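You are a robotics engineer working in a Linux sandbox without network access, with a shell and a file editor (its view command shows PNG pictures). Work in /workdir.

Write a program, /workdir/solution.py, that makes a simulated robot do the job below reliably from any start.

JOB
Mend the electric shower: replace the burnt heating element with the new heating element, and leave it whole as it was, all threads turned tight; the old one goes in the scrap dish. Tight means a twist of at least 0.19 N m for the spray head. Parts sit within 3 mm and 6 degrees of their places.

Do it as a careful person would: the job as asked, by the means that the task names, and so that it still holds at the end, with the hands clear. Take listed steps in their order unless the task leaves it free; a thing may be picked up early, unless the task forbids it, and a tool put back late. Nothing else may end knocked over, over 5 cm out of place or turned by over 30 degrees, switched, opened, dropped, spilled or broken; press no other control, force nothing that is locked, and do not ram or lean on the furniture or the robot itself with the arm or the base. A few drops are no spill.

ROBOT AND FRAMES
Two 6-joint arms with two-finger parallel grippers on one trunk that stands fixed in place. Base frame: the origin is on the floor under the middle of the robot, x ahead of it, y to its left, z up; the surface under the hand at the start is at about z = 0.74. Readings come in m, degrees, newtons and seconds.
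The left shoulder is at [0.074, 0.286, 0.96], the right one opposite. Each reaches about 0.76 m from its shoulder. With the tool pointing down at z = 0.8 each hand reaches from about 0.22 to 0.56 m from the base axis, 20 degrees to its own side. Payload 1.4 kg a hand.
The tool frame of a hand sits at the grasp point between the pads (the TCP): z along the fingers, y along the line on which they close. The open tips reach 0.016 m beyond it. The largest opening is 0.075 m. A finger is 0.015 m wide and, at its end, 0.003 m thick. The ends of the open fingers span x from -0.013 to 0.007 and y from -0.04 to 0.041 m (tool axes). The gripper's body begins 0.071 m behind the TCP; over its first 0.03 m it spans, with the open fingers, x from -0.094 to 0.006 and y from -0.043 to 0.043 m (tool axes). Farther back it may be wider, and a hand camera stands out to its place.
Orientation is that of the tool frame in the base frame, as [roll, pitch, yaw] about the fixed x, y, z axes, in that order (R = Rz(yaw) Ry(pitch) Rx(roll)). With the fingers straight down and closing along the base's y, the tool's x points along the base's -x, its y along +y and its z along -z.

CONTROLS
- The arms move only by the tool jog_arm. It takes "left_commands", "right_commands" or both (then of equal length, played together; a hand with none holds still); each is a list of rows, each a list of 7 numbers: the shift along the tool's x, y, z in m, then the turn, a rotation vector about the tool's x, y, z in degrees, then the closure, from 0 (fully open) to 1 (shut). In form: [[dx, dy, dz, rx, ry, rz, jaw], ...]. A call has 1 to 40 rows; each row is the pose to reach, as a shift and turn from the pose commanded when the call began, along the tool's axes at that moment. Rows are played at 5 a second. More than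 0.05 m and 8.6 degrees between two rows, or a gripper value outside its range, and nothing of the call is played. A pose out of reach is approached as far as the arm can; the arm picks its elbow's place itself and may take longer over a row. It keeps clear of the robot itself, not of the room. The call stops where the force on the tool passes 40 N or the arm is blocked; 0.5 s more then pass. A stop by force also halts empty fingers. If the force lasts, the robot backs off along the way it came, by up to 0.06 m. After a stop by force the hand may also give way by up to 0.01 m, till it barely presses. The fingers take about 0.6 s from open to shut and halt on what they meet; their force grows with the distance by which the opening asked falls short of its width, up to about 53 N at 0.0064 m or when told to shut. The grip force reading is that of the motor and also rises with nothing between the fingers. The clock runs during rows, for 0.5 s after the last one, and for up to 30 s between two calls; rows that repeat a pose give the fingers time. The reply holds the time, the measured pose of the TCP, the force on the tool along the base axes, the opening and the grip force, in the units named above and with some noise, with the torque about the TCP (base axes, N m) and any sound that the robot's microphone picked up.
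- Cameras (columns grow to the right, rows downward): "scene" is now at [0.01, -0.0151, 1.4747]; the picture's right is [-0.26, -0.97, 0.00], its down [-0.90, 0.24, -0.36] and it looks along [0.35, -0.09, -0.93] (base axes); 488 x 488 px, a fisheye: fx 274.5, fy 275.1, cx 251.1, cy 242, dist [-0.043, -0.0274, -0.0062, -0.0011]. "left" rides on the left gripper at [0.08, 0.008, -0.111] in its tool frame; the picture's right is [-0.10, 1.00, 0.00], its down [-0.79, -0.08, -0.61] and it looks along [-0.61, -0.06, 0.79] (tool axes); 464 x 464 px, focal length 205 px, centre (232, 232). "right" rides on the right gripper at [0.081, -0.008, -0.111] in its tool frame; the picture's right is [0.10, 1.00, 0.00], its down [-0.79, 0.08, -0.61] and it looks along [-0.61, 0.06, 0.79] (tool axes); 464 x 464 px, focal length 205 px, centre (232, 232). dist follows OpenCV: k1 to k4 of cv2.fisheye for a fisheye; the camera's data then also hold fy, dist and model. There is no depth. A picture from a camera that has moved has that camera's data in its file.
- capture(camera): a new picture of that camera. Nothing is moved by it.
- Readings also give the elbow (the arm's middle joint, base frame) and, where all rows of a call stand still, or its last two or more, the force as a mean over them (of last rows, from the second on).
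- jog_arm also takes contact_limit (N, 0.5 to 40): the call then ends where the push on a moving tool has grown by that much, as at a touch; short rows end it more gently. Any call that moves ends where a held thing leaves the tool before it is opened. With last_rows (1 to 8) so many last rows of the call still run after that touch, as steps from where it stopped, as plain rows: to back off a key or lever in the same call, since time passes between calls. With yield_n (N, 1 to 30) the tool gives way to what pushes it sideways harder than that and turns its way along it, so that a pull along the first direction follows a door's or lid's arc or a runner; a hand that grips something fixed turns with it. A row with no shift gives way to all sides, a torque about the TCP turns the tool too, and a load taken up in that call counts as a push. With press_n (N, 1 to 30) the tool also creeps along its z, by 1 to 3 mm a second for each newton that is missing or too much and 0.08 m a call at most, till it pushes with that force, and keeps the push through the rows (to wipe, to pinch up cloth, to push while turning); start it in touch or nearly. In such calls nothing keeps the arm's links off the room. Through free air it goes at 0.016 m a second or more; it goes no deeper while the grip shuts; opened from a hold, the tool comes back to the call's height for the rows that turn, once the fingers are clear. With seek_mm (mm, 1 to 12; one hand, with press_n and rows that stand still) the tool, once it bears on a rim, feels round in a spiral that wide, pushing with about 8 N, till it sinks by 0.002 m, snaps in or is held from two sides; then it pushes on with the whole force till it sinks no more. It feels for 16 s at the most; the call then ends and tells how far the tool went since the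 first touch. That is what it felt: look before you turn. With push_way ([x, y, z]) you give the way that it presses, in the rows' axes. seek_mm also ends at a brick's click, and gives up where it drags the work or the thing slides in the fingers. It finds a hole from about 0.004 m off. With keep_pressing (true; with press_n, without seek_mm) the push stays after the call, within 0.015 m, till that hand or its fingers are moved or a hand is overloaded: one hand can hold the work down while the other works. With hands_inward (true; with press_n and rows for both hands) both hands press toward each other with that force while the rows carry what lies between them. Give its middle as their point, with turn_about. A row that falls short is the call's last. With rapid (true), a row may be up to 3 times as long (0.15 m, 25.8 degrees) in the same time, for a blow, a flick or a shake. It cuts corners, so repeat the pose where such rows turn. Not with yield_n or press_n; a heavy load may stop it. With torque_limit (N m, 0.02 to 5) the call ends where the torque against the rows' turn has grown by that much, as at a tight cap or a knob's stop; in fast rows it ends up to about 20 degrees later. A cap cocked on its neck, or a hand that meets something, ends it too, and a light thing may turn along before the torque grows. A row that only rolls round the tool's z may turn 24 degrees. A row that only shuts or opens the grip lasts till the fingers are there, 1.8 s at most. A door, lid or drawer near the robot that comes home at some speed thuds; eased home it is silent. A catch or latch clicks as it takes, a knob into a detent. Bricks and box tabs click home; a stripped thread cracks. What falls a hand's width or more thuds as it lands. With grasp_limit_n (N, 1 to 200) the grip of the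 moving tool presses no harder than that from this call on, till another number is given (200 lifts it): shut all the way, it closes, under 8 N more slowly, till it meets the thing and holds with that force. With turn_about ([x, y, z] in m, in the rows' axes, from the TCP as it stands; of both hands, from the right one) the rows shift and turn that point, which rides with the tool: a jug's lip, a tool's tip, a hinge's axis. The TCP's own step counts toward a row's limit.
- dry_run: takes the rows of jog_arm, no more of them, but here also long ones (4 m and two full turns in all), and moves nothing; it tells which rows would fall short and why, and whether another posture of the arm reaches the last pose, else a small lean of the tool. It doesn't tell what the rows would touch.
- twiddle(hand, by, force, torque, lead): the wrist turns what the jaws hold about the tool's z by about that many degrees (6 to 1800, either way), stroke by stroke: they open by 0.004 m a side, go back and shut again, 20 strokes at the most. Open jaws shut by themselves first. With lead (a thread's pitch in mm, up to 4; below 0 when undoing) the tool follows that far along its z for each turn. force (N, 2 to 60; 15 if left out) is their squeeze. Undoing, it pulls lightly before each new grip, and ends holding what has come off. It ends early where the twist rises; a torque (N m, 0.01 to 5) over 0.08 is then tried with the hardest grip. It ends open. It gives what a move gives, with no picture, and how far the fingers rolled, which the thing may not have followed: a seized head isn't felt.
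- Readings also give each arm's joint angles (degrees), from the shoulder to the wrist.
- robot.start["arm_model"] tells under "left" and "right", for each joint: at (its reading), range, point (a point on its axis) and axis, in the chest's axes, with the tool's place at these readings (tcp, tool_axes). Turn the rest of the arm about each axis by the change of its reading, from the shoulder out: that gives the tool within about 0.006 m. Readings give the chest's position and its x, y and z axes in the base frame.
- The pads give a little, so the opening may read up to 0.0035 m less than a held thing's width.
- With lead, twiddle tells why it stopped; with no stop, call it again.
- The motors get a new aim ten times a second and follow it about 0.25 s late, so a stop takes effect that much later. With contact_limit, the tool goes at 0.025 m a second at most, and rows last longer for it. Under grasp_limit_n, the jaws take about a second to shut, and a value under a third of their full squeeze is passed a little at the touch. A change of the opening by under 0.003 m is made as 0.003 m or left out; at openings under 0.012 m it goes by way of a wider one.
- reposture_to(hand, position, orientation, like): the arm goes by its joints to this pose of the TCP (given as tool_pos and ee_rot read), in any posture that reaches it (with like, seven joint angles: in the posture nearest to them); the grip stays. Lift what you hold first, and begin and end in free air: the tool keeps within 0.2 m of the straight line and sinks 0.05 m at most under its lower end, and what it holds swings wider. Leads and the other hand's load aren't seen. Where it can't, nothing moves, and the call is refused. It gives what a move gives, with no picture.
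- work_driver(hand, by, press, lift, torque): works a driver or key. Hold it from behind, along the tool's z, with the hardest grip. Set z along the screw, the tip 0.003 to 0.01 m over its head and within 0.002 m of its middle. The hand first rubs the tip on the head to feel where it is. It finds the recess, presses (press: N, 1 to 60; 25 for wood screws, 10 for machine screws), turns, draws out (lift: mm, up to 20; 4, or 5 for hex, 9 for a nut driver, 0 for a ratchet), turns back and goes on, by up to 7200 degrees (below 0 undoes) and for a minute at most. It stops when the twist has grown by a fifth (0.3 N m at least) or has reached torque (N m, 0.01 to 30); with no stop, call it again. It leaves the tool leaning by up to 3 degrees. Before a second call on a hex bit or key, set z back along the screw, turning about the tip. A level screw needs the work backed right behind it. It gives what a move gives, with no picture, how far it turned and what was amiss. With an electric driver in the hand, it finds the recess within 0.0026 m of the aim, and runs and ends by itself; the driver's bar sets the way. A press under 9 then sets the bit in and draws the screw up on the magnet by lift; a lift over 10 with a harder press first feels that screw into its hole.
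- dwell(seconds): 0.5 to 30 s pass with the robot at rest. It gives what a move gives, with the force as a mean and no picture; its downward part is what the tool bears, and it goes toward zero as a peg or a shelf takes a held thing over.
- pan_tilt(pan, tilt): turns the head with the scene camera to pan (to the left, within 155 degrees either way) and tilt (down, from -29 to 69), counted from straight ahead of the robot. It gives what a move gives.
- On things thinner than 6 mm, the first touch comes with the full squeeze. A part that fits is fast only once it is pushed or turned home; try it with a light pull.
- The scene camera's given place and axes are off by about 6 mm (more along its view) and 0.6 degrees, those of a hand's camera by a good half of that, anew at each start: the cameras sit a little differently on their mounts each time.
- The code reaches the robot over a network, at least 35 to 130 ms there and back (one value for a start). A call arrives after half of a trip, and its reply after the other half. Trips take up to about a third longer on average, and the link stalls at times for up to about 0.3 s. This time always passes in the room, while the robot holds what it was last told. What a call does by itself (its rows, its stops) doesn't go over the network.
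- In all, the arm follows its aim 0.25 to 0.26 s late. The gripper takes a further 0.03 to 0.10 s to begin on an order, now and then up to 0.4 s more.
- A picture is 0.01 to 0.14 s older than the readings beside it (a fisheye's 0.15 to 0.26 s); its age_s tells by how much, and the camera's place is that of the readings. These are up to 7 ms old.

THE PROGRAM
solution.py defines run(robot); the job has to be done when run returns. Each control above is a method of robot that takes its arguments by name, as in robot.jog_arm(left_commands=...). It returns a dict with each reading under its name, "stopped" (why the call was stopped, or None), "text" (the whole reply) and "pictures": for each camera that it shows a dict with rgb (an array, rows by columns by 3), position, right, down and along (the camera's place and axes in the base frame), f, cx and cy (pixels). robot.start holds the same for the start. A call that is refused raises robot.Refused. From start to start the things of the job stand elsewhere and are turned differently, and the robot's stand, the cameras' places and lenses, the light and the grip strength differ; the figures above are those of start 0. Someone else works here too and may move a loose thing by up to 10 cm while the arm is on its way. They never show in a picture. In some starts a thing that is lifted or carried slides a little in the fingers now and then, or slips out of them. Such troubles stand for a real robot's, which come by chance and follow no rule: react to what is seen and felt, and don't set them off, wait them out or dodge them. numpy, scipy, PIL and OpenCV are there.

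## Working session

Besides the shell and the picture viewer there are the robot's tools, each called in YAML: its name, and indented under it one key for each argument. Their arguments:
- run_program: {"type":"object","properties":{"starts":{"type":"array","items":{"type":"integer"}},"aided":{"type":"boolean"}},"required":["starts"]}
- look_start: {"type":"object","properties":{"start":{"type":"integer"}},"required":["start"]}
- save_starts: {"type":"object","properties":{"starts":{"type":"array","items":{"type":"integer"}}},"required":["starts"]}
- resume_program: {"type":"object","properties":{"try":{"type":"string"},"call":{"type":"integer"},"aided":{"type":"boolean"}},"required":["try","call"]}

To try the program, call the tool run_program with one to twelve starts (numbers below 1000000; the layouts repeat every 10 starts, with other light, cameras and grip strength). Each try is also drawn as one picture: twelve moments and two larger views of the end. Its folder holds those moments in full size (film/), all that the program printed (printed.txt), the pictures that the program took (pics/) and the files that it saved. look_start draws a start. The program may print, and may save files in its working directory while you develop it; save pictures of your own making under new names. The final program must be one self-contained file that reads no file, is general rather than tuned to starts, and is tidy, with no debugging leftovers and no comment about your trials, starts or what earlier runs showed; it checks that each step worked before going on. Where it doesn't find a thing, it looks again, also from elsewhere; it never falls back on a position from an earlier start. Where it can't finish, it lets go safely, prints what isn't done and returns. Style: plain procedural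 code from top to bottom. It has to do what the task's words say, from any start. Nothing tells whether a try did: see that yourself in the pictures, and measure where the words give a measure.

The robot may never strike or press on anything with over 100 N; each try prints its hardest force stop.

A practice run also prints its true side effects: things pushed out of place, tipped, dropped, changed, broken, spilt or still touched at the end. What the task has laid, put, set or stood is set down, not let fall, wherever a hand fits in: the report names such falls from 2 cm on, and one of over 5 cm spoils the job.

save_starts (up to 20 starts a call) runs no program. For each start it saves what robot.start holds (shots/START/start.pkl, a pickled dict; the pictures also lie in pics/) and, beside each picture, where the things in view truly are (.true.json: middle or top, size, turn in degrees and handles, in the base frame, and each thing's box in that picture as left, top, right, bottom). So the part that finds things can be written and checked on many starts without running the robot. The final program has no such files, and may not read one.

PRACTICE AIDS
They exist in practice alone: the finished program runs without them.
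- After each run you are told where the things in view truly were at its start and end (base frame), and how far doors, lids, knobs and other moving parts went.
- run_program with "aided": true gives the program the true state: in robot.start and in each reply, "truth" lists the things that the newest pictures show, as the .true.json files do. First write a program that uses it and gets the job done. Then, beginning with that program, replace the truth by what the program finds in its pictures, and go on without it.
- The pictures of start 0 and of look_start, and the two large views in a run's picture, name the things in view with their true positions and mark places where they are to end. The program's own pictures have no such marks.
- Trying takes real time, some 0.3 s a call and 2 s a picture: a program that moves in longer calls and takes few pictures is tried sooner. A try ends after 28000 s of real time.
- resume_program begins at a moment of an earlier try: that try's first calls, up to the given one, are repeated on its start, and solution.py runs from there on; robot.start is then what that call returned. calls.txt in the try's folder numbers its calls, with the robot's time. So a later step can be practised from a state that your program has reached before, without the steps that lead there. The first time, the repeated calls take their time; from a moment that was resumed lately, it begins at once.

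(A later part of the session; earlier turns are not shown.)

View /workdir/tmp/m.png

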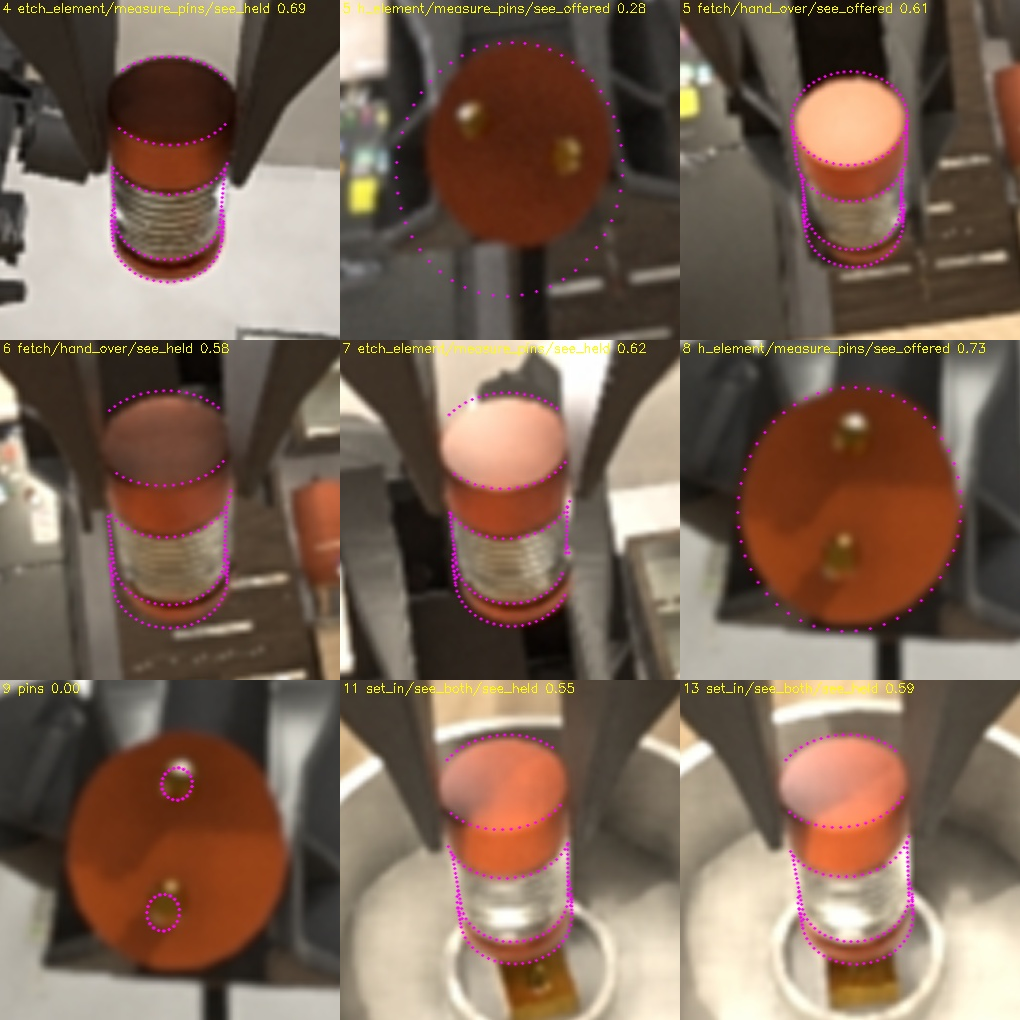

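```bash
cd /workdir && ls && wc -l src/* && cat src/a_base.py
```

```text
dev
ed.py
lg.sh
lib.py
mk.py
pics
runs
shots
solution.py
src
start0
tmp
vs.py
  255 src/a_base.py
  306 src/b_vision.py
  132 src/c_find.py
  226 src/d_handle.py
   79 src/dbg.py
  320 src/e_job.py
 1318 total
"""Mend the electric shower: open it, change the heating element and close it again.

Things are found by fitting their outlines, drawn as solids of revolution, to the pictures.
Poses are 4 x 4 matrices in the base frame. Drawings are in mm, everything else is in m.
A step that does not work out raises RuntimeError and is then tried again.
"""
from functools import partial

import cv2
import numpy as np
from scipy.optimize import least_squares
from scipy.spatial.transform import Rotation

TABLE_Z = 0.74
UP = np.array([0.0, 0.0, 1.0])
JOB = {}   # the robot and what is known of the things on the table
ARMS = {}  # state of each arm


# ---------------------------------------------------------------- poses

def pose(place=(0, 0, 0), axes=np.eye(3)):
    T = np.eye(4)
    T[:3, :3], T[:3, 3] = axes, place
    return T


def turn(order, angles):
    return pose(axes=Rotation.from_euler(order, angles, degrees=True).as_matrix())


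def inverse(T):
    return np.linalg.inv(T)


def apply(T, points):
    return np.asarray(points) @ T[:3, :3].T + T[:3, 3]


def raised(T, height):
    return pose(UP * height) @ T


def gap(A, B):
    """Shift and rotation vector that lead from pose A to pose B."""
    return np.r_[B[:3, 3] - A[:3, 3], cv2.Rodrigues(B[:3, :3] @ A[:3, :3].T)[0].ravel()]


def nudged(T, change):
    return pose(T[:3, 3] + change[:3], cv2.Rodrigues(np.array(change[3:], float))[0] @ T[:3, :3])


def length(vector):
    return float(np.linalg.norm(vector))


def unit(vectors):
    return vectors / (np.linalg.norm(vectors, axis=-1, keepdims=True) + 1e-12)


def bearing(vector):
    return float(np.degrees(np.arctan2(vector[1], vector[0])))


def wrapped(angle, period=360):
    return (angle + period / 2) % period - period / 2


def upright(place, yaw=0.0):
    return pose(place) @ turn('z', yaw)


def tilt(T):
    return float(np.degrees(np.arccos(np.clip(T[2, 2], -1, 1))))


def require(condition, trouble):
    if not condition:
        raise RuntimeError(trouble)


# ---------------------------------------------------------------- arms

JOINTS = [0, 1, 3, 4, 5, 6]
STIFFNESS = np.array([80, 80, 80, 10, 10, 10.0])  # N m per radian
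PAD = np.array([-0.0025, 0.0, 0.010])             # middle of the finger pads in the tool frame
OPEN = 0.075
OTHER = {'left': 'right', 'right': 'left'}
REST = {'left': (0.25, 0.34, 0.97), 'right': (0.25, -0.38, 0.97)}
MOUNT = {'left': pose((0.080, 0.008, -0.111)) @ turn('xyz', (-37.76, 0, 95.59)),
         'right': pose((0.081, -0.008, -0.111)) @ turn('xyz', (-37.76, 0, 84.41))}


def pointing(place, yaw, lean=0.0):
    """Tool pose with the pads at a place and the fingers down, leaning toward the yaw."""
    return pose(place) @ turn('yz', (180 - lean, yaw)) @ pose(-PAD)


def set_up(robot):
    start = robot.start
    chest = pose(start['chest position'], np.array(start['chest axes']).T)
    JOB.clear()
    JOB['robot'] = robot
    for hand in OTHER:
        model = start['arm_model'][hand]
        axis, point, at, limits = (np.array(model[key], float)[JOINTS] for key in ('axis', 'point', 'at', 'range'))
        axes = Rotation.from_matrix(np.array(model['tool_axes']).T).as_matrix()
        ARMS[hand] = dict(axis=unit(axis @ chest[:3, :3].T), point=apply(chest, point), at=np.radians(at),
                          limits=np.radians(limits), tool=chest @ pose(model['tcp'], axes),
                          offset=np.zeros(6), mount=MOUNT[hand], jaw=0.0, part=None, held=None)
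    take_readings(start)
    for hand in OTHER:
        aim_where_it_is(hand)


def forward(hand, angles):
    """Tool pose and Jacobian for these joint angles."""
    arm, T, axes, points = ARMS[hand], np.eye(4), [], []
    for axis, point, angle in zip(arm['axis'], arm['point'], angles - arm['at']):
        axes.append(T[:3, :3] @ axis)
        points.append(apply(T, point))
        R = cv2.Rodrigues(axis * angle)[0]
        T = T @ pose(point - R @ point, R)
    T = T @ arm['tool']
    return T, np.hstack([np.cross(axes, T[:3, 3] - np.array(points)), axes]).T


def solve(hand, goal, angles, margin=-10):
    """Joint angles for a tool pose, a margin away from the stops, and whether they reach it."""
    arm = ARMS[hand]
    low, high = (arm['limits'] + arm['offset'][:, None] + np.radians([margin, -margin])).T
    low[2] = max(low[2], np.radians(2 + 2 * margin))
    weight = np.array([1, 1, 1, 0.2, 0.2, 0.2])
    for _ in range(40):
        T, J = forward(hand, angles)
        miss, J = gap(T, goal) * weight, J * weight[:, None]
        if length(miss) < 2e-5:
            break
        change = np.linalg.solve(J.T @ J + 1e-5 * np.eye(6), J.T @ miss)
        angles = np.clip(angles + change / max(1, length(change) / 0.4), low, high)
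    return angles, length(miss) < 5e-4


def reachable(hand, *goals, margin=6):
    arm = ARMS[hand]
    return all(solve(hand, goal, np.radians([facing(hand, goal[:3, 3]), 10, 100, 50, 90, 0]) + arm['offset'], margin)[1]
               for goal in goals)


def facing(hand, place):
    """Direction in which the arm stretches to get to a place."""
    return bearing(place[:2] - ARMS[hand]['point'][0][:2])


def take_readings(reply):
    for hand, arm in ARMS.items():
        read = pose(reply[hand + '_tool_pos']) @ turn('xyz', reply[hand + '_ee_rot'])
        arm['angles'] = solve(hand, read, np.radians(reply[hand + '_joint angles'])[JOINTS])[0]
        arm['width'] = reply[hand + '_width']
    JOB['reply'] = reply


def tool(hand):
    """Where the tool truly is: the joint readings corrected by their measured offsets."""
    return forward(hand, ARMS[hand]['angles'] + ARMS[hand]['offset'])[0]


def aim_where_it_is(hand):
    arm = ARMS[hand]
    arm.update(sent=forward(hand, arm['angles'])[0], aim=tool(hand), push=np.zeros(3))


def path(hand, *goals, push=(0, 0, 0), step=0.03, swing=6.0):
    """Motor poses from the present aim through the goals, while the soft joints build up a push."""
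    arm, stations = ARMS[hand], []
    least = length(push - arm['push']) / 3 / len(goals)
    for start, goal in zip((arm['aim'],) + goals, goals):
        change = gap(start, goal)
        count = int(least + max(length(change[:3]) / step, np.degrees(length(change[3:])) / swing)) + 1
        stations += [nudged(start, change * (k + 1) / count) for k in range(count)]
    angles, poses = arm['angles'] + arm['offset'], []
    for station, force in zip(stations, np.linspace(arm['push'], push, len(stations) + 1)[1:]):
        angles, reached = solve(hand, station, angles, 2)
        poses.append(forward(hand, angles - arm['offset'] + force @ forward(hand, angles)[1][:3] / STIFFNESS)[0])
    require(reached, f'a place is out of reach of the {hand} hand')
    arm.update(aim=goals[-1], push=np.array(push, float))
    return poses


def rows(hand, poses):
    changes = [gap(np.eye(4), inverse(ARMS[hand]['sent']) @ T) for T in poses]
    return {hand + '_commands': [np.r_[x[:3], np.degrees(x[3:]), ARMS[hand]['jaw']].tolist() for x in changes]}


def play(paths, **options):
    """Run the paths of one or both hands; returns why they were stopped, if a limit was asked for."""
    count = max(len(poses) for poses in paths.values())
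    for first in range(0, count, 40):
        pieces = {hand: (poses + poses[-1:] * count)[first:min(first + 40, count)] for hand, poses in paths.items()}
        commands = {key: value for hand in paths for key, value in rows(hand, pieces[hand]).items()}
        for hand in paths:
            ARMS[hand]['sent'] = pieces[hand][-1]
        take_readings(JOB['robot'].jog_arm(**commands, **options))
        stopped = JOB['reply']['stopped'] or ('out of reach' if 'out of reach' in JOB['reply']['text'] else None)
        if stopped:
            for hand in paths:
                aim_where_it_is(hand)
            require(options, f'a move was stopped: {stopped}')
            return stopped
    return None


def move(hand, *goals, **how):
    play({hand: path(hand, *goals, **how)})


def jaws(hand, opening):
    ARMS[hand]['jaw'] = float(np.clip(1 - opening / OPEN, 0, 1))
    play({hand: [ARMS[hand]['sent']]})


def grip(hand, width, name):
    jaws(hand, 0)
    require(-0.006 < ARMS[hand]['width'] - width < 0.003, f'the fingers missed the {name}')


def within_reach(hand, T, margin=3):
    """The pose itself or, where the arm does not get there, the nearest one toward its shoulder."""
    back = apply(turn('z', facing(hand, T[:3, 3])), (-0.01, 0, 0))
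    return next((pose(back * k) @ T for k in range(25) if reachable(hand, pose(back * k) @ T, margin=margin)), T)


def travel(hand, goal, height):
    """Go to a pose by way of a safe height."""
    start = ARMS[hand]['aim']
    stations = [within_reach(hand, raised(T, height - T[2, 3])) for T in (start, goal) if T[2, 3] < height - 0.002]
    move(hand, *stations, goal, step=0.035)


def settle(hand, goal, tolerance=0.001, way=UP):
    """Come to a pose along a way, aiming off until friction leaves the tool on that line."""
    aim = goal
    for _ in range(5):
        move(hand, pose(way * 0.008) @ aim, aim, step=0.02)
        miss = gap(tool(hand), goal)
        if length(np.cross(miss[:3], way)) < tolerance:
            return nudged(aim, 0.5 * miss) @ inverse(goal)
        aim = nudged(aim, 0.8 * miss)
    return aim @ inverse(goal)


def rest(*hands):
    for hand in hands:
        if length(ARMS[hand]['aim'][:3, 3] - REST[hand]) > 0.03:
            travel(hand, pointing(REST[hand], 0), 0.9)
```

```bash
cd /workdir && cat src/b_vision.py
```

```text
# ---------------------------------------------------------------- drawings of the things

# Colours are logarithms against the table: brightness, red over blue, green over the two.
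MIX = np.array([[1 / 3, 1 / 3, 1 / 3], [1, 0, -1], [-0.5, 1, -0.5]], np.float32)
WOOD, WHITE, WALL, SHADE = (0, 0, 0), (0.44, -0.25, 0), (0.08, -0.22, 0), (-0.18, -0.22, 0)
GREY, SLATE, BLUE, NAVY = (0, -0.3, 0), (-0.6, -0.3, 0), (-0.08, -1.03, 0), (-0.5, -0.6, 0)
ORANGE, RUST, COIL = (-0.15, 0.78, -0.12), (-0.7, 1.0, -0.12), (-0.45, 0, 0)
BLACK, BRASS, ROOM = (-1.2, -0.15, 0), (-0.1, 0.9, 0.3), (np.nan, -0.22, 0)  # the room may be light or dark


def lathe(start, *steps, at=np.eye(4), outlined=True):
    """Solid of revolution from a start (radius, height) by steps (radius, height, colour)."""
    profile = np.array([start] + [step[:2] for step in steps], float) / 1000
    profile[:, 1] += 1e-6 * np.arange(len(profile))
    return dict(profile=profile, colours=np.array([step[2] for step in steps], float), at=at, outlined=outlined)


def placed(shape, T):
    return [dict(solid, at=T @ solid['at']) for solid in shape]


def element_shape(top, side, coil):
    return [lathe((0, 7), (12.2, 7, side), (12.2, 14, side), (11.5, 14, side), (11.5, 35.6, coil),
                  (12.2, 35.6, side), (12.2, 49, side), (0, 49, top))]


PIN_PLACES = [pose((x, 0, 0)) for x in (-0.006, 0.006)]
PIPE = lathe((13, 54), (13, 102.5, WALL), (14.4, 102.5, WALL), (14.4, 114.6, WALL), (8, 114.6, SHADE), (0, 114.6, BLACK),
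             at=pose((0, 0, 0.0276)) @ turn('y', 90))
BODY = [lathe((46, 0), (53.6, 13.4, WOOD), (56, 44, WALL), (53.3, 44, WALL), (53.3, 60, WALL), (49.5, 60, WHITE),
              (49.5, 24.8, SHADE), (19.5, 24.8, SHADE), (19.5, 31.1, SLATE), (17.1, 31.1, WALL), (17.1, 24.8, SLATE),
              (0, 24.8, SLATE)),
        PIPE, lathe((10.5, 25), (10.5, 32.8, BRASS), (0, 32.8, BRASS), outlined=False)]
BODY += [lathe((2.3, 33), (0, 33, BLACK), at=at) for at in PIN_PLACES]
PIPE_GRIP, PIPE_WIDTH = (0.084, 0, 0.0276), 0.026

# seat: height of the part's foot in the shower; grip: height on the part where the pads hold it, width: its width there.
HEAD = dict(name='spray head', seat=0.046, grip=0.0625, width=0.058, lean=0, radius=0.058, height=0.072, colour=WHITE,
            shape=[lathe((0, 0), (58, 0, SHADE), (58.1, 17, WALL), (54.9, 46.8, WALL), (29.1, 52.8, WHITE),
                         (29.1, 70, SHADE), (0, 72, WHITE))])
BAFFLE = dict(name='baffle plate', seat=0.075, grip=0.020, width=0.022, lean=10, radius=0.040, height=0.025, colour=GREY,
              shape=[lathe((0, 6), (40, 6, SLATE), (40, 9, GREY), (10.9, 9.4, GREY), (10.9, 25, SLATE), (0, 25, GREY))])
CHAMBER = dict(name='heating chamber', seat=0.025, grip=0.042, width=0.049, lean=10, radius=0.025, height=0.056, colour=BLUE,
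               shape=[lathe((0, 0), (24, 0, NAVY), (24, 53, NAVY), (25, 53, NAVY), (25, 56, NAVY), (0, 56, BLUE))])
BURNT = dict(name='burnt element', seat=0.026, grip=0.0425, width=0.0245, lean=10, radius=0.0122, height=0.049, colour=BLACK,
             shape=element_shape(BLACK, BLACK, BLACK))
NEW = dict(BURNT, name='new element', colour=ORANGE, shape=element_shape(ORANGE, RUST, COIL))


def shower_shape(*parts):
    return BODY + [solid for part in parts for solid in placed(part['shape'], pose(UP * part['seat']))]


def finger_lines(side, width):
    """Outer edge, tip and inner edge of one finger as the hand's camera sees them, in the tool frame."""
    outer = [(5.7, 3.3, 13), (5.8, 6.9, -9), (5.8, 14.4, -28), (5.9, 22, -46)]
    lines = outer, [(3.7, 0.8, 18.3), (3.7, 1.6, 18.3)], [(-34.2, 0, -25), (-10.6, 0, 10)]
    return [(np.array(line) / 1000 + (0, width / 2, 0)) * (1, side, 1) for line in lines]


# ---------------------------------------------------------------- pictures

SIZE = 464
PIXELS = np.stack(np.meshgrid(np.arange(SIZE), np.arange(SIZE)), axis=-1).astype(float)


def project(cam, points):
    X = (points - cam['at'][:3, 3]) @ cam['at'][:3, :3]
    return X[..., :2] / np.maximum(X[..., 2:], 1e-3) * cam['f'] + cam['centre']


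def rays(cam, pixels):
    ahead = np.ones(pixels.shape[:-1] + (1,))
    return unit(np.concatenate([(pixels - cam['centre']) / cam['f'], ahead], axis=-1) @ cam['at'][:3, :3].T)


def at_height(cam, pixels, z):
    eye, ways = cam['at'][:3, 3], rays(cam, pixels)
    return eye + ways * (z - eye[2]) / np.minimum(ways[..., 2:], -1e-3)


def sample(image, pixels):
    flat = pixels.reshape(-1, 2).astype(np.float32)
    grid = np.vstack([flat, np.zeros((-len(flat) % 1024, 2), np.float32)]).reshape(-1, 1024, 2)
    values = cv2.remap(image, grid, None, cv2.INTER_LINEAR, borderMode=cv2.BORDER_REPLICATE)
    return values.reshape((-1,) + image.shape[2:])[:len(flat)].reshape(pixels.shape[:-1] + image.shape[2:])


def camera(name, at=None):
    picture = JOB['robot'].capture(camera=name)['pictures'][name]
    if at is None:
        axes = np.array([picture['right'], picture['down'], picture['along']]).T
        at = pose(picture['position'], Rotation.from_matrix(axes).as_matrix())
    return dict(at=at, f=picture['f'], centre=np.array([picture['cx'], picture['cy']]) - 0.5, data=picture,
                image=cv2.GaussianBlur(picture['rgb'].astype(np.float32), (0, 0), 0.6) + 12,
                hidden=np.zeros((SIZE, SIZE), np.uint8))


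def look(hand):
    """Picture of a hand's camera, with the fingers of both hands marked as hiding things."""
    cam = camera(hand, tool(hand) @ ARMS[hand]['mount'])
    for owner, arm in ARMS.items():
        for side in (1, -1) if owner == hand or arm['part'] is None else ():
            y = arm['width'] / 2
            root = np.array([(x, y + out, -0.07) for x in (0.006, -0.045) for out in (0, 0.025)]) * (1, side, 1)
            outer, tip, inner = finger_lines(side, arm['width'])
            for corners in ((outer[:2], tip, inner), (outer[1:], inner[:1], root)):
                points = apply(tool(owner), np.vstack(corners))
                if apply(inverse(cam['at']), points)[:, 2].min() > 0.01:
                    cv2.fillConvexPoly(cam['hidden'], cv2.convexHull(project(cam, points).round().astype(np.int32)), 1)
    cam['hidden'][int(project(cam, apply(tool(hand), (-0.094, 0, -0.071)))[1]):] = 1
    cam['hidden'] = cv2.dilate(cam['hidden'], np.ones((3, 3)))
    return cam


def overview():
    """Scene picture redrawn as if its camera looked straight down."""
    fisheye = camera('scene')
    data, (cx, cy) = fisheye['data'], fisheye['centre']
    cam = dict(fisheye, at=pose(fisheye['at'][:3, 3]) @ turn('xz', (180, -90)), f=320.0, centre=np.array([232.0, 420.0]))
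    ways = rays(cam, PIXELS) @ fisheye['at'][:3, :3]
    lens = np.array([[data['f'], 0, cx], [0, data['fy'], cy], [0, 0, 1]])
    pixels = cv2.fisheye.projectPoints(ways.reshape(-1, 1, 3), np.zeros(3), np.zeros(3), lens, np.array(data['dist'], float))[0]
    cam['image'] = sample(fisheye['image'], pixels.reshape(SIZE, SIZE, 2))
    return with_colours(cam)


def with_colours(cam):
    ground, colours = at_height(cam, PIXELS, TABLE_Z), np.log(cam['image']) @ MIX.T
    table = (np.abs(ground[..., 0] - 0.45) < 0.28) & (np.abs(ground[..., 1]) < 0.52) & (cam['hidden'] == 0)
    return dict(cam, table=table, colours=colours - np.median(colours[table], axis=0))


# ---------------------------------------------------------------- fitting outlines

def cast(shape, eye, ways):
    """Distance and colour of what each ray from the eye meets first."""
    depth = np.full(len(ways), np.inf)
    colour = np.where(ways[:, 2:] < (TABLE_Z - eye[2]) / np.hypot(0.55, TABLE_Z - eye[2]), WOOD, ROOM)
    for solid in shape:
        start, v = apply(inverse(solid['at']), eye), ways @ solid['at'][:3, :3]
        (r0, z0), (r1, z1) = solid['profile'][:-1].T[:, :, None], solid['profile'][1:].T[:, :, None]
        slope, ahead = (r1 - r0) / (z1 - z0), -(v @ start)
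        o = start + ahead[:, None] * v
        radius, growth = r0 + slope * (o[:, 2] - z0), slope * v[:, 2]
        a = v[:, 0] ** 2 + v[:, 1] ** 2 - growth ** 2
        b = o[:, 0] * v[:, 0] + o[:, 1] * v[:, 1] - radius * growth
        c = o[:, 0] ** 2 + o[:, 1] ** 2 - radius ** 2
        with np.errstate(invalid='ignore', divide='ignore'):
            for sign in (-1, 1):
                t = (-b + sign * np.sqrt(b * b - a * c)) / a
                z = o[:, 2] + t * v[:, 2]
                t = np.where(((z - z0) * (z - z1) <= 0) & (t + ahead > 0), t + ahead, np.inf)
                nearer = t.min(axis=0) < depth
                depth[nearer], colour[nearer] = t.min(axis=0)[nearer], solid['colours'][t.argmin(axis=0)[nearer]]
    return depth, colour


def contour(solid, eye, spacing=0.003):
    """Points and directions along a solid's rims and along its sides as seen from the eye."""
    e, profile, points, ways = apply(inverse(solid['at']), eye), solid['profile'], [], []
    for r, z in profile[profile[:, 0] > 0]:
        a = np.linspace(0, 2 * np.pi, int(2 * np.pi * np.sqrt(r * 0.05) / spacing) + 1, endpoint=False)
        points.append(np.c_[r * np.cos(a), r * np.sin(a), z + 0 * a])
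        ways.append(np.c_[-np.sin(a), np.cos(a), 0 * a])
    for (r0, z0), (r1, z1) in zip(profile, profile[1:]):
        cosine = (r0 + (r1 - r0) / (z1 - z0) * (e[2] - z0)) / (np.hypot(e[0], e[1]) + 1e-9)
        if abs(z1 - z0) > 0.001 and abs(cosine) < 0.99:
            count = int(np.hypot(r1 - r0, z1 - z0) / (0.5 * spacing)) + 1
            for a in np.arctan2(e[1], e[0]) + np.arccos(cosine) * np.array([1, -1]):
                foot, top = (np.array([r * np.cos(a), r * np.sin(a), z]) for r, z in ((r0, z0), (r1, z1)))
                points.append(np.linspace(foot, top, 2 * count + 1)[1::2])
                ways.append(np.tile(top - foot, (count, 1)))
    return apply(solid['at'], np.vstack(points)), np.vstack(ways) @ solid['at'][:3, :3].T


def across(cam, points, ways):
    pixels = project(cam, points)
    return pixels, unit(project(cam, points + 1e-4 * unit(ways)) - pixels)[:, ::-1] * (-1, 1)


def outline(cam, shape, behind=(), all_of_it=False):
    """Visible outline of a shape: points, pixels, normals and the colour step to expect across it."""
    eye, scene = cam['at'][:3, 3], list(shape) + list(behind)
    points, ways = (np.vstack(x) for x in zip(*(contour(solid, eye) for solid in shape if solid['outlined'])))
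    pixels, normals = across(cam, points, ways)
    beside = [rays(cam, pixels + side * normals) for side in (-0.7, 0.7)]
    depth, colour = cast(scene, eye, np.vstack(beside + [unit(points - eye)]))
    before, after, _ = np.split(colour, 3)
    steps = np.nan_to_num(after - before)
    seen = (np.linalg.norm(steps, axis=1) > 0.1) & ((pixels > 3) & (pixels < SIZE - 4)).all(axis=1)
    seen &= np.split(depth, 3)[2] > np.linalg.norm(points - eye, axis=1) - 0.002
    if not all_of_it:
        seen &= sample(cam['hidden'], pixels) == 0
    return points[seen], pixels[seen], normals[seen], unit(steps)[seen]


def find_edges(cam, edges, reach, faint):
    """How far from each outline pixel the picture has the expected step, how surely, and how that moves with the point."""
    points, pixels, normals, steps = edges
    s = np.arange(-np.ceil(2.2 * reach) - 1.5, np.ceil(2.2 * reach) + 1.6, 0.5)
    line, along = pixels[:, None] + s[:, None] * normals[:, None], (normals[:, ::-1] * (1, -1))[:, None]
    values = sample(cam['image'], np.stack([line - along, line, line + along])).mean(axis=0)
    change = (values[:, 2:] - values[:, :-2]) / values.mean(axis=1, keepdims=True) @ MIX.T
    match = (change * steps[:, None]).sum(axis=2)
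    a, b, c = match[:, :-2], match[:, 1:-1], match[:, 2:]
    offsets = s[2:-2] + np.clip(0.25 * (a - c) / np.minimum(a - 2 * b + c, -1e-9), -0.5, 0.5)
    weights = np.where((b > a) & (b >= c) & (b > 0), b ** 2 / (b ** 2 + faint ** 2), 0) * np.exp(-0.5 * (offsets / reach) ** 2)
    best = np.arange(len(pixels)), weights.argmax(axis=1)
    X = apply(inverse(cam['at']), points)
    slopes = np.c_[normals, -(normals * X[:, :2]).sum(axis=1) / X[:, 2]] * cam['f'] / X[:, 2:]
    return offsets[best], weights[best], slopes @ cam['at'][:3, :3].T


def align(views, guess, spread, reaches=(4, 3, 3, 2, 2, 1.5, 1, 1), faint=0.04):
    """Pose at which the edges that views(pose) expects lie on those of the pictures, and the share of them found.

    spread tells how far the guess may be off: along x, y, z in mm, then about x, y, z in degrees.
    """
    T, prior = guess, 1 / np.r_[np.array(spread[:3]) / 1000, np.radians(spread[3:])] ** 2
    for reach in reaches:
        pairs = views(T)
        points = np.vstack([edges[0] for _, edges in pairs])
        if len(points) < 15:
            return T, 0.0
        offsets, weights, slopes = (np.concatenate(x) for x in zip(*(find_edges(*pair, reach, faint) for pair in pairs)))
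        J, change = np.c_[slopes, np.cross(points - T[:3, 3], slopes)], np.zeros(6)
        for _ in range(4):
            w = weights / (reach ** 2 + ((offsets - J @ change) / 0.6) ** 2)
            change = np.linalg.solve(J.T * w @ J + np.diag(prior), J.T @ (w * offsets) + prior * gap(T, guess))
        T = nudged(T, change)
    return T, float(weights.mean())


def fit(cam, shape, guess, spread, behind=(), **how):
    return align(lambda T: [(cam, outline(cam, placed(shape, T), behind))], guess, spread, **how)


def search(cam, shape, guesses, spread, behind=(), window=20, scales=(1.0,)):
    """Slide the outline over the picture around each guess and fit it at the best places."""
    if 'gradient' not in cam:
        small = cv2.pyrDown(np.log(cam['image']) @ MIX.T)
        gradient = np.dstack([cv2.Sobel(small, cv2.CV_32F, 1, 0), cv2.Sobel(small, cv2.CV_32F, 0, 1)]) / 8
        gradient /= np.sqrt((gradient ** 2).sum(axis=2, keepdims=True) + 0.05 ** 2)
        cam['gradient'] = np.pad(gradient * (1 - cam['hidden'][::2, ::2, None]), ((60, 60), (60, 60), (0, 0)))
    eye, found = cam['at'][:3, 3], []
    for guess in guesses:
        for scale in scales:
            place = eye + (guess[:3, 3] - eye) * scale
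            _, pixels, normals, steps = outline(cam, placed(shape, pose(place, guess[:3, :3])), behind, all_of_it=True)
            votes = np.zeros((2 * window + 1,) * 2, np.float32)
            for (u, v), edge in zip(np.round(pixels / 2).astype(int) + 60, np.c_[steps * normals[:, :1], steps * normals[:, 1:]]):
                votes += cam['gradient'][v - window:v + window + 1, u - window:u + window + 1] @ edge.astype(np.float32)
            peaks = np.argwhere(votes == cv2.dilate(votes, np.ones((5, 5))))
            for v, u in peaks[np.argsort(-votes[tuple(peaks.T)])[:3]]:
                way = rays(cam, project(cam, place) + 2 * (np.array([u, v]) - window))
                weighted = way / np.square(spread[:3])
                moved = eye + way * (weighted @ (place - eye)) / (weighted @ way)
                found.append((votes[v, u] / (len(pixels) + 20), pose(moved, guess[:3, :3])))
    found.sort(key=lambda entry: -entry[0])
    return max((fit(cam, shape, T, spread, behind) for _, T in found[:4 + len(guesses) // 3]), key=lambda result: result[1])


# ---------------------------------------------------------------- calibration

def calibrate_camera(hand):
    """Find how the camera sits on its mount from where it sees the hand's own fingers."""
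    shots = []
    for opening in (0.025, OPEN):
        jaws(hand, opening)
        shots.append((camera(hand, MOUNT[hand]), ARMS[hand]['width']))

    def finger_edges(cam, width, T):
        points, ways = [], []
        for side in (1, -1):
            for line, count in zip(finger_lines(side, width), (14, 4, 25)):
                for a, b in zip(line, line[1:]):
                    points.append(np.linspace(a, b, 2 * count + 1)[1::2])
                    ways.append(np.tile((a - b) * side, (count, 1)))
        points = apply(T, np.vstack(points))
        return (points, *across(cam, points, np.vstack(ways)), np.tile([1.0, 0, 0], (len(points), 1)))

    T, share = align(lambda T: [(cam, finger_edges(cam, width, T)) for cam, width in shots], np.eye(4),
                     (3, 3, 3, 0.25, 0.25, 0.25), reaches=(10, 10, 8, 6, 4, 3, 2, 1.5, 1, 1), faint=0.15)
    require(share > 0.4, f'the {hand} camera does not see its fingers clearly')
    ARMS[hand]['mount'] = inverse(T) @ MOUNT[hand]


def calibrate_joints(hand, views, shower, doubt):
    """Joint offsets under which all views (joint angles, shower in the tool frame) show one upright shower."""
    yaw, noise = bearing(shower[:3, 0]), np.r_[[0.0015] * 3, np.radians([0.5, 0.5, 1.0])]

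    def standing(x):
        return upright(np.r_[shower[:2, 3] + x[6:8], TABLE_Z], yaw + x[8])

    def misses(x):
        seen = [gap(standing(x), forward(hand, angles + x[:6])[0] @ relative) / noise for angles, relative in views]
        return np.concatenate(seen + [x[:6] / np.radians(3), x[6:8] / doubt, x[8:] / (500 * doubt)])

    x = least_squares(misses, np.zeros(9), x_scale=[0.05] * 6 + [0.01, 0.01, 3]).x
    arm = ARMS[hand]
    arm['offset'] = x[:6]
    arm['aim'] = forward(hand, solve(hand, arm['sent'], arm['angles'])[0] + arm['offset'])[0]
    return standing(x)
```

```bash
cd /workdir && cat src/c_find.py
```

```text
# ---------------------------------------------------------------- finding things

FOUND = 0.45                             # share of an outline that has to be found in the picture
ANYWHERE = (30, 30, 20, 5, 5, 10)        # doubts about a pose, in mm and degrees
ON_TABLE = (20, 20, 2, 0.7, 0.7, 10)
SHOWER_DOUBT = (15, 15, 4, 3, 3, 8)
IN_FINGERS = (3, 3, 2, 3, 3, 0.1)


def red_area(cam):
    colours = cv2.GaussianBlur(cam['colours'], (0, 0), 1.5)
    return cv2.morphologyEx(((colours[..., 2] < -0.17) & (colours[..., 1] > 0.15)).astype(np.uint8),
                            cv2.MORPH_OPEN, np.ones((11, 11))) > 0


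def spots_like(cam, part, z, count=3):
    """Places in the overview that have the part's colour and size, the likeliest first."""
    alike = np.exp(-(((cam['colours'] - part['colour']) / (0.5, 0.1 + 0.5 * abs(part['colour'][1]), 0.2)) ** 2).sum(axis=2))
    alike *= cv2.dilate(red_area(cam).astype(np.uint8), np.ones((9, 9))) == 0
    blur = 0.6 * part['radius'] * cam['f'] / (cam['at'][2, 3] - z)
    score = (cv2.GaussianBlur(alike, (0, 0), blur) - cv2.GaussianBlur(alike, (0, 0), 2.5 * blur)) * cam['table']
    peaks = np.argwhere((score == cv2.dilate(score, np.ones((25, 25)))) & (score > 0.04))
    peaks = peaks[np.argsort(-score[tuple(peaks.T)])[:count]]
    return [at_height(cam, PIXELS[v, u], z) for v, u in peaks]


def survey(*hands):
    """Move hands out of the way and note from above what stands on the table."""
    rest(*hands)
    cam = overview()
    warm = cv2.morphologyEx((cam['colours'][..., 1] > 0.13).astype(np.uint8), cv2.MORPH_OPEN, np.ones((2, 2))) > 0
    JOB['clutter'] = at_height(cam, PIXELS[warm & cam['table']], TABLE_Z + 0.01)[:, :2]
    see_dish(cam)
    return cam


def spot_shower(cam):
    """Pose of the shower in the overview: first its round body, then the way its pipe points."""
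    shape, eye = [solid for solid in shower_shape(*JOB['fitted']) if solid is not PIPE], cam['at'][:3, 3]
    fits = [search(cam, shape, [upright(np.r_[spot[:2], TABLE_Z])], (20, 20, 3, 0.3, 0.3, 0.1), window=8)
            for spot in spots_like(cam, HEAD, TABLE_Z + 0.07)]
    T, share = max(fits, key=lambda result: result[1], default=(None, 0))
    require(share > 0.4, 'the shower is not to be seen')

    def paleness(yaw):
        points = apply(upright(T[:3, 3], yaw), [(x, y, 0.03) for x in (0.07, 0.085, 0.1, 0.11) for y in (-0.01, 0, 0.01)])
        hidden = np.isfinite(cast(placed(shape, T), eye, unit(points - eye))[0])
        return np.where(hidden, 0.08, np.minimum(0.2, -sample(cam['colours'], project(cam, points))[:, 1])).mean()

    return upright(T[:3, 3], max(range(0, 360, 3), key=paleness))


def see_shower(hand, cam=None, behind=()):
    """Measure the shower's pose anew with a hand's camera."""
    guesses = [JOB['shower'] @ turn('z', yaw) for yaw in (0, -6, 6)]
    T, share = search(cam or look(hand), shower_shape(*JOB['fitted']), guesses, SHOWER_DOUBT, behind, window=14)
    require(share > FOUND, f'the {hand} hand does not see the shower where it was')
    JOB['shower'] = T
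    return T


def see_held(hand, part, cam=None, behind=()):
    """Check that the part is still between the fingers and measure how it sits there."""
    arm = ARMS[hand]
    require(abs(arm['width'] - part['width']) < 0.006, f'the {part["name"]} has slipped out of the fingers')
    T, share = search(cam or look(hand), part['shape'], [tool(hand) @ arm['held']], IN_FINGERS, behind, window=6)
    require(share > FOUND, f'the {part["name"]} is not to be seen between the fingers')
    arm['held'] = inverse(tool(hand)) @ T
    return T


def free_spot(near, radius, suits, avoid=()):
    """The place closest to a wanted one that has room around it and suits the arms."""
    grid = np.array([(x, y) for x in np.arange(-0.3, 0.3, 0.01) for y in np.arange(-0.3, 0.3, 0.01)]) + near[:2]
    grid = grid[(grid[:, 0] > 0.17 + radius) & (grid[:, 0] < 0.62) & (np.abs(grid[:, 1]) < 0.46)]
    room = np.full(len(grid), 1.0)
    for centre, size in [(point, 0) for point in JOB['clutter'][::3]] + list(avoid):
        room = np.minimum(room, np.linalg.norm(grid - centre[:2], axis=1) - size)
    cost = np.linalg.norm(grid - near[:2], axis=1) + 20 * np.maximum(0, radius - room)
    for spot in grid[np.argsort(cost)[:600]]:
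        if suits(np.r_[spot, TABLE_Z]):
            return np.r_[spot, TABLE_Z]
    raise RuntimeError('there is no free place within reach')


def see_loose(hand, part, guesses, window=10):
    """Pose of a loose part near one of the guesses."""
    T, share = search(look(hand), part['shape'], guesses, ON_TABLE, window=window)
    require(share > FOUND, f'the {part["name"]} is not where it was')
    return T


def ways_to_rest(part, place):
    """Poses in which a part may stand or lie with its middle over a place."""
    middle = np.r_[place[:2], TABLE_Z]
    ways = [upright(middle + UP * (0.007 if part is NEW else 0))]
    if part['radius'] < part['height'] / 2:
        ways += [pose(middle + UP * part['radius']) @ turn('yz', (90, yaw)) @ pose(-UP * part['height'] / 2)
                 for yaw in range(0, 360, 20)]
    return ways


def nearer_hand(place):
    return 'left' if place[1] > 0.03 else 'right'


def locate(part):
    """Pose of a loose part: each place that has its colour from above is looked at from close by."""
    for spot in spots_like(survey('left', 'right'), part, TABLE_Z + 0.025):
        hand = nearer_hand(spot)
        rest(OTHER[hand])
        travel(hand, within_reach(hand, pointing(spot + UP * 0.11, facing(hand, spot), 15)), HIGH)
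        T, share = search(look(hand), part['shape'], ways_to_rest(part, spot), ON_TABLE, window=22)
        if share > FOUND:
            return T
    raise RuntimeError(f'the {part["name"]} is not to be found')


def see_dish(cam):
    """Note the middle of the dish, where both its foot and its rim look red; tells whether all of it was seen."""
    grid = np.stack(np.meshgrid(np.arange(0.15, 0.75, 0.003), np.arange(-0.5, 0.55, 0.003), [TABLE_Z]), axis=-1)[:, :, 0]
    red = np.pad(red_area(cam)[1:-1, 1:-1], 1).astype(np.uint8)
    inside = sample(red, project(cam, grid + UP * 0.003)) & sample(red, project(cam, grid + UP * 0.022))
    count, labels, sizes, _ = cv2.connectedComponentsWithStats(inside)
    if count < 2 or sizes[1:, cv2.CC_STAT_AREA].max() < 400:
        return False
    middle, sides, _ = cv2.minAreaRect(grid[labels == 1 + sizes[1:, cv2.CC_STAT_AREA].argmax()][:, :2].astype(np.float32))
    JOB['dish'] = np.r_[middle, TABLE_Z + 0.004]
    say('   dish', JOB['dish'] * 1000, np.array(sides) * 1000)
    return min(sides) > 0.075 and max(sides) > 0.105
```

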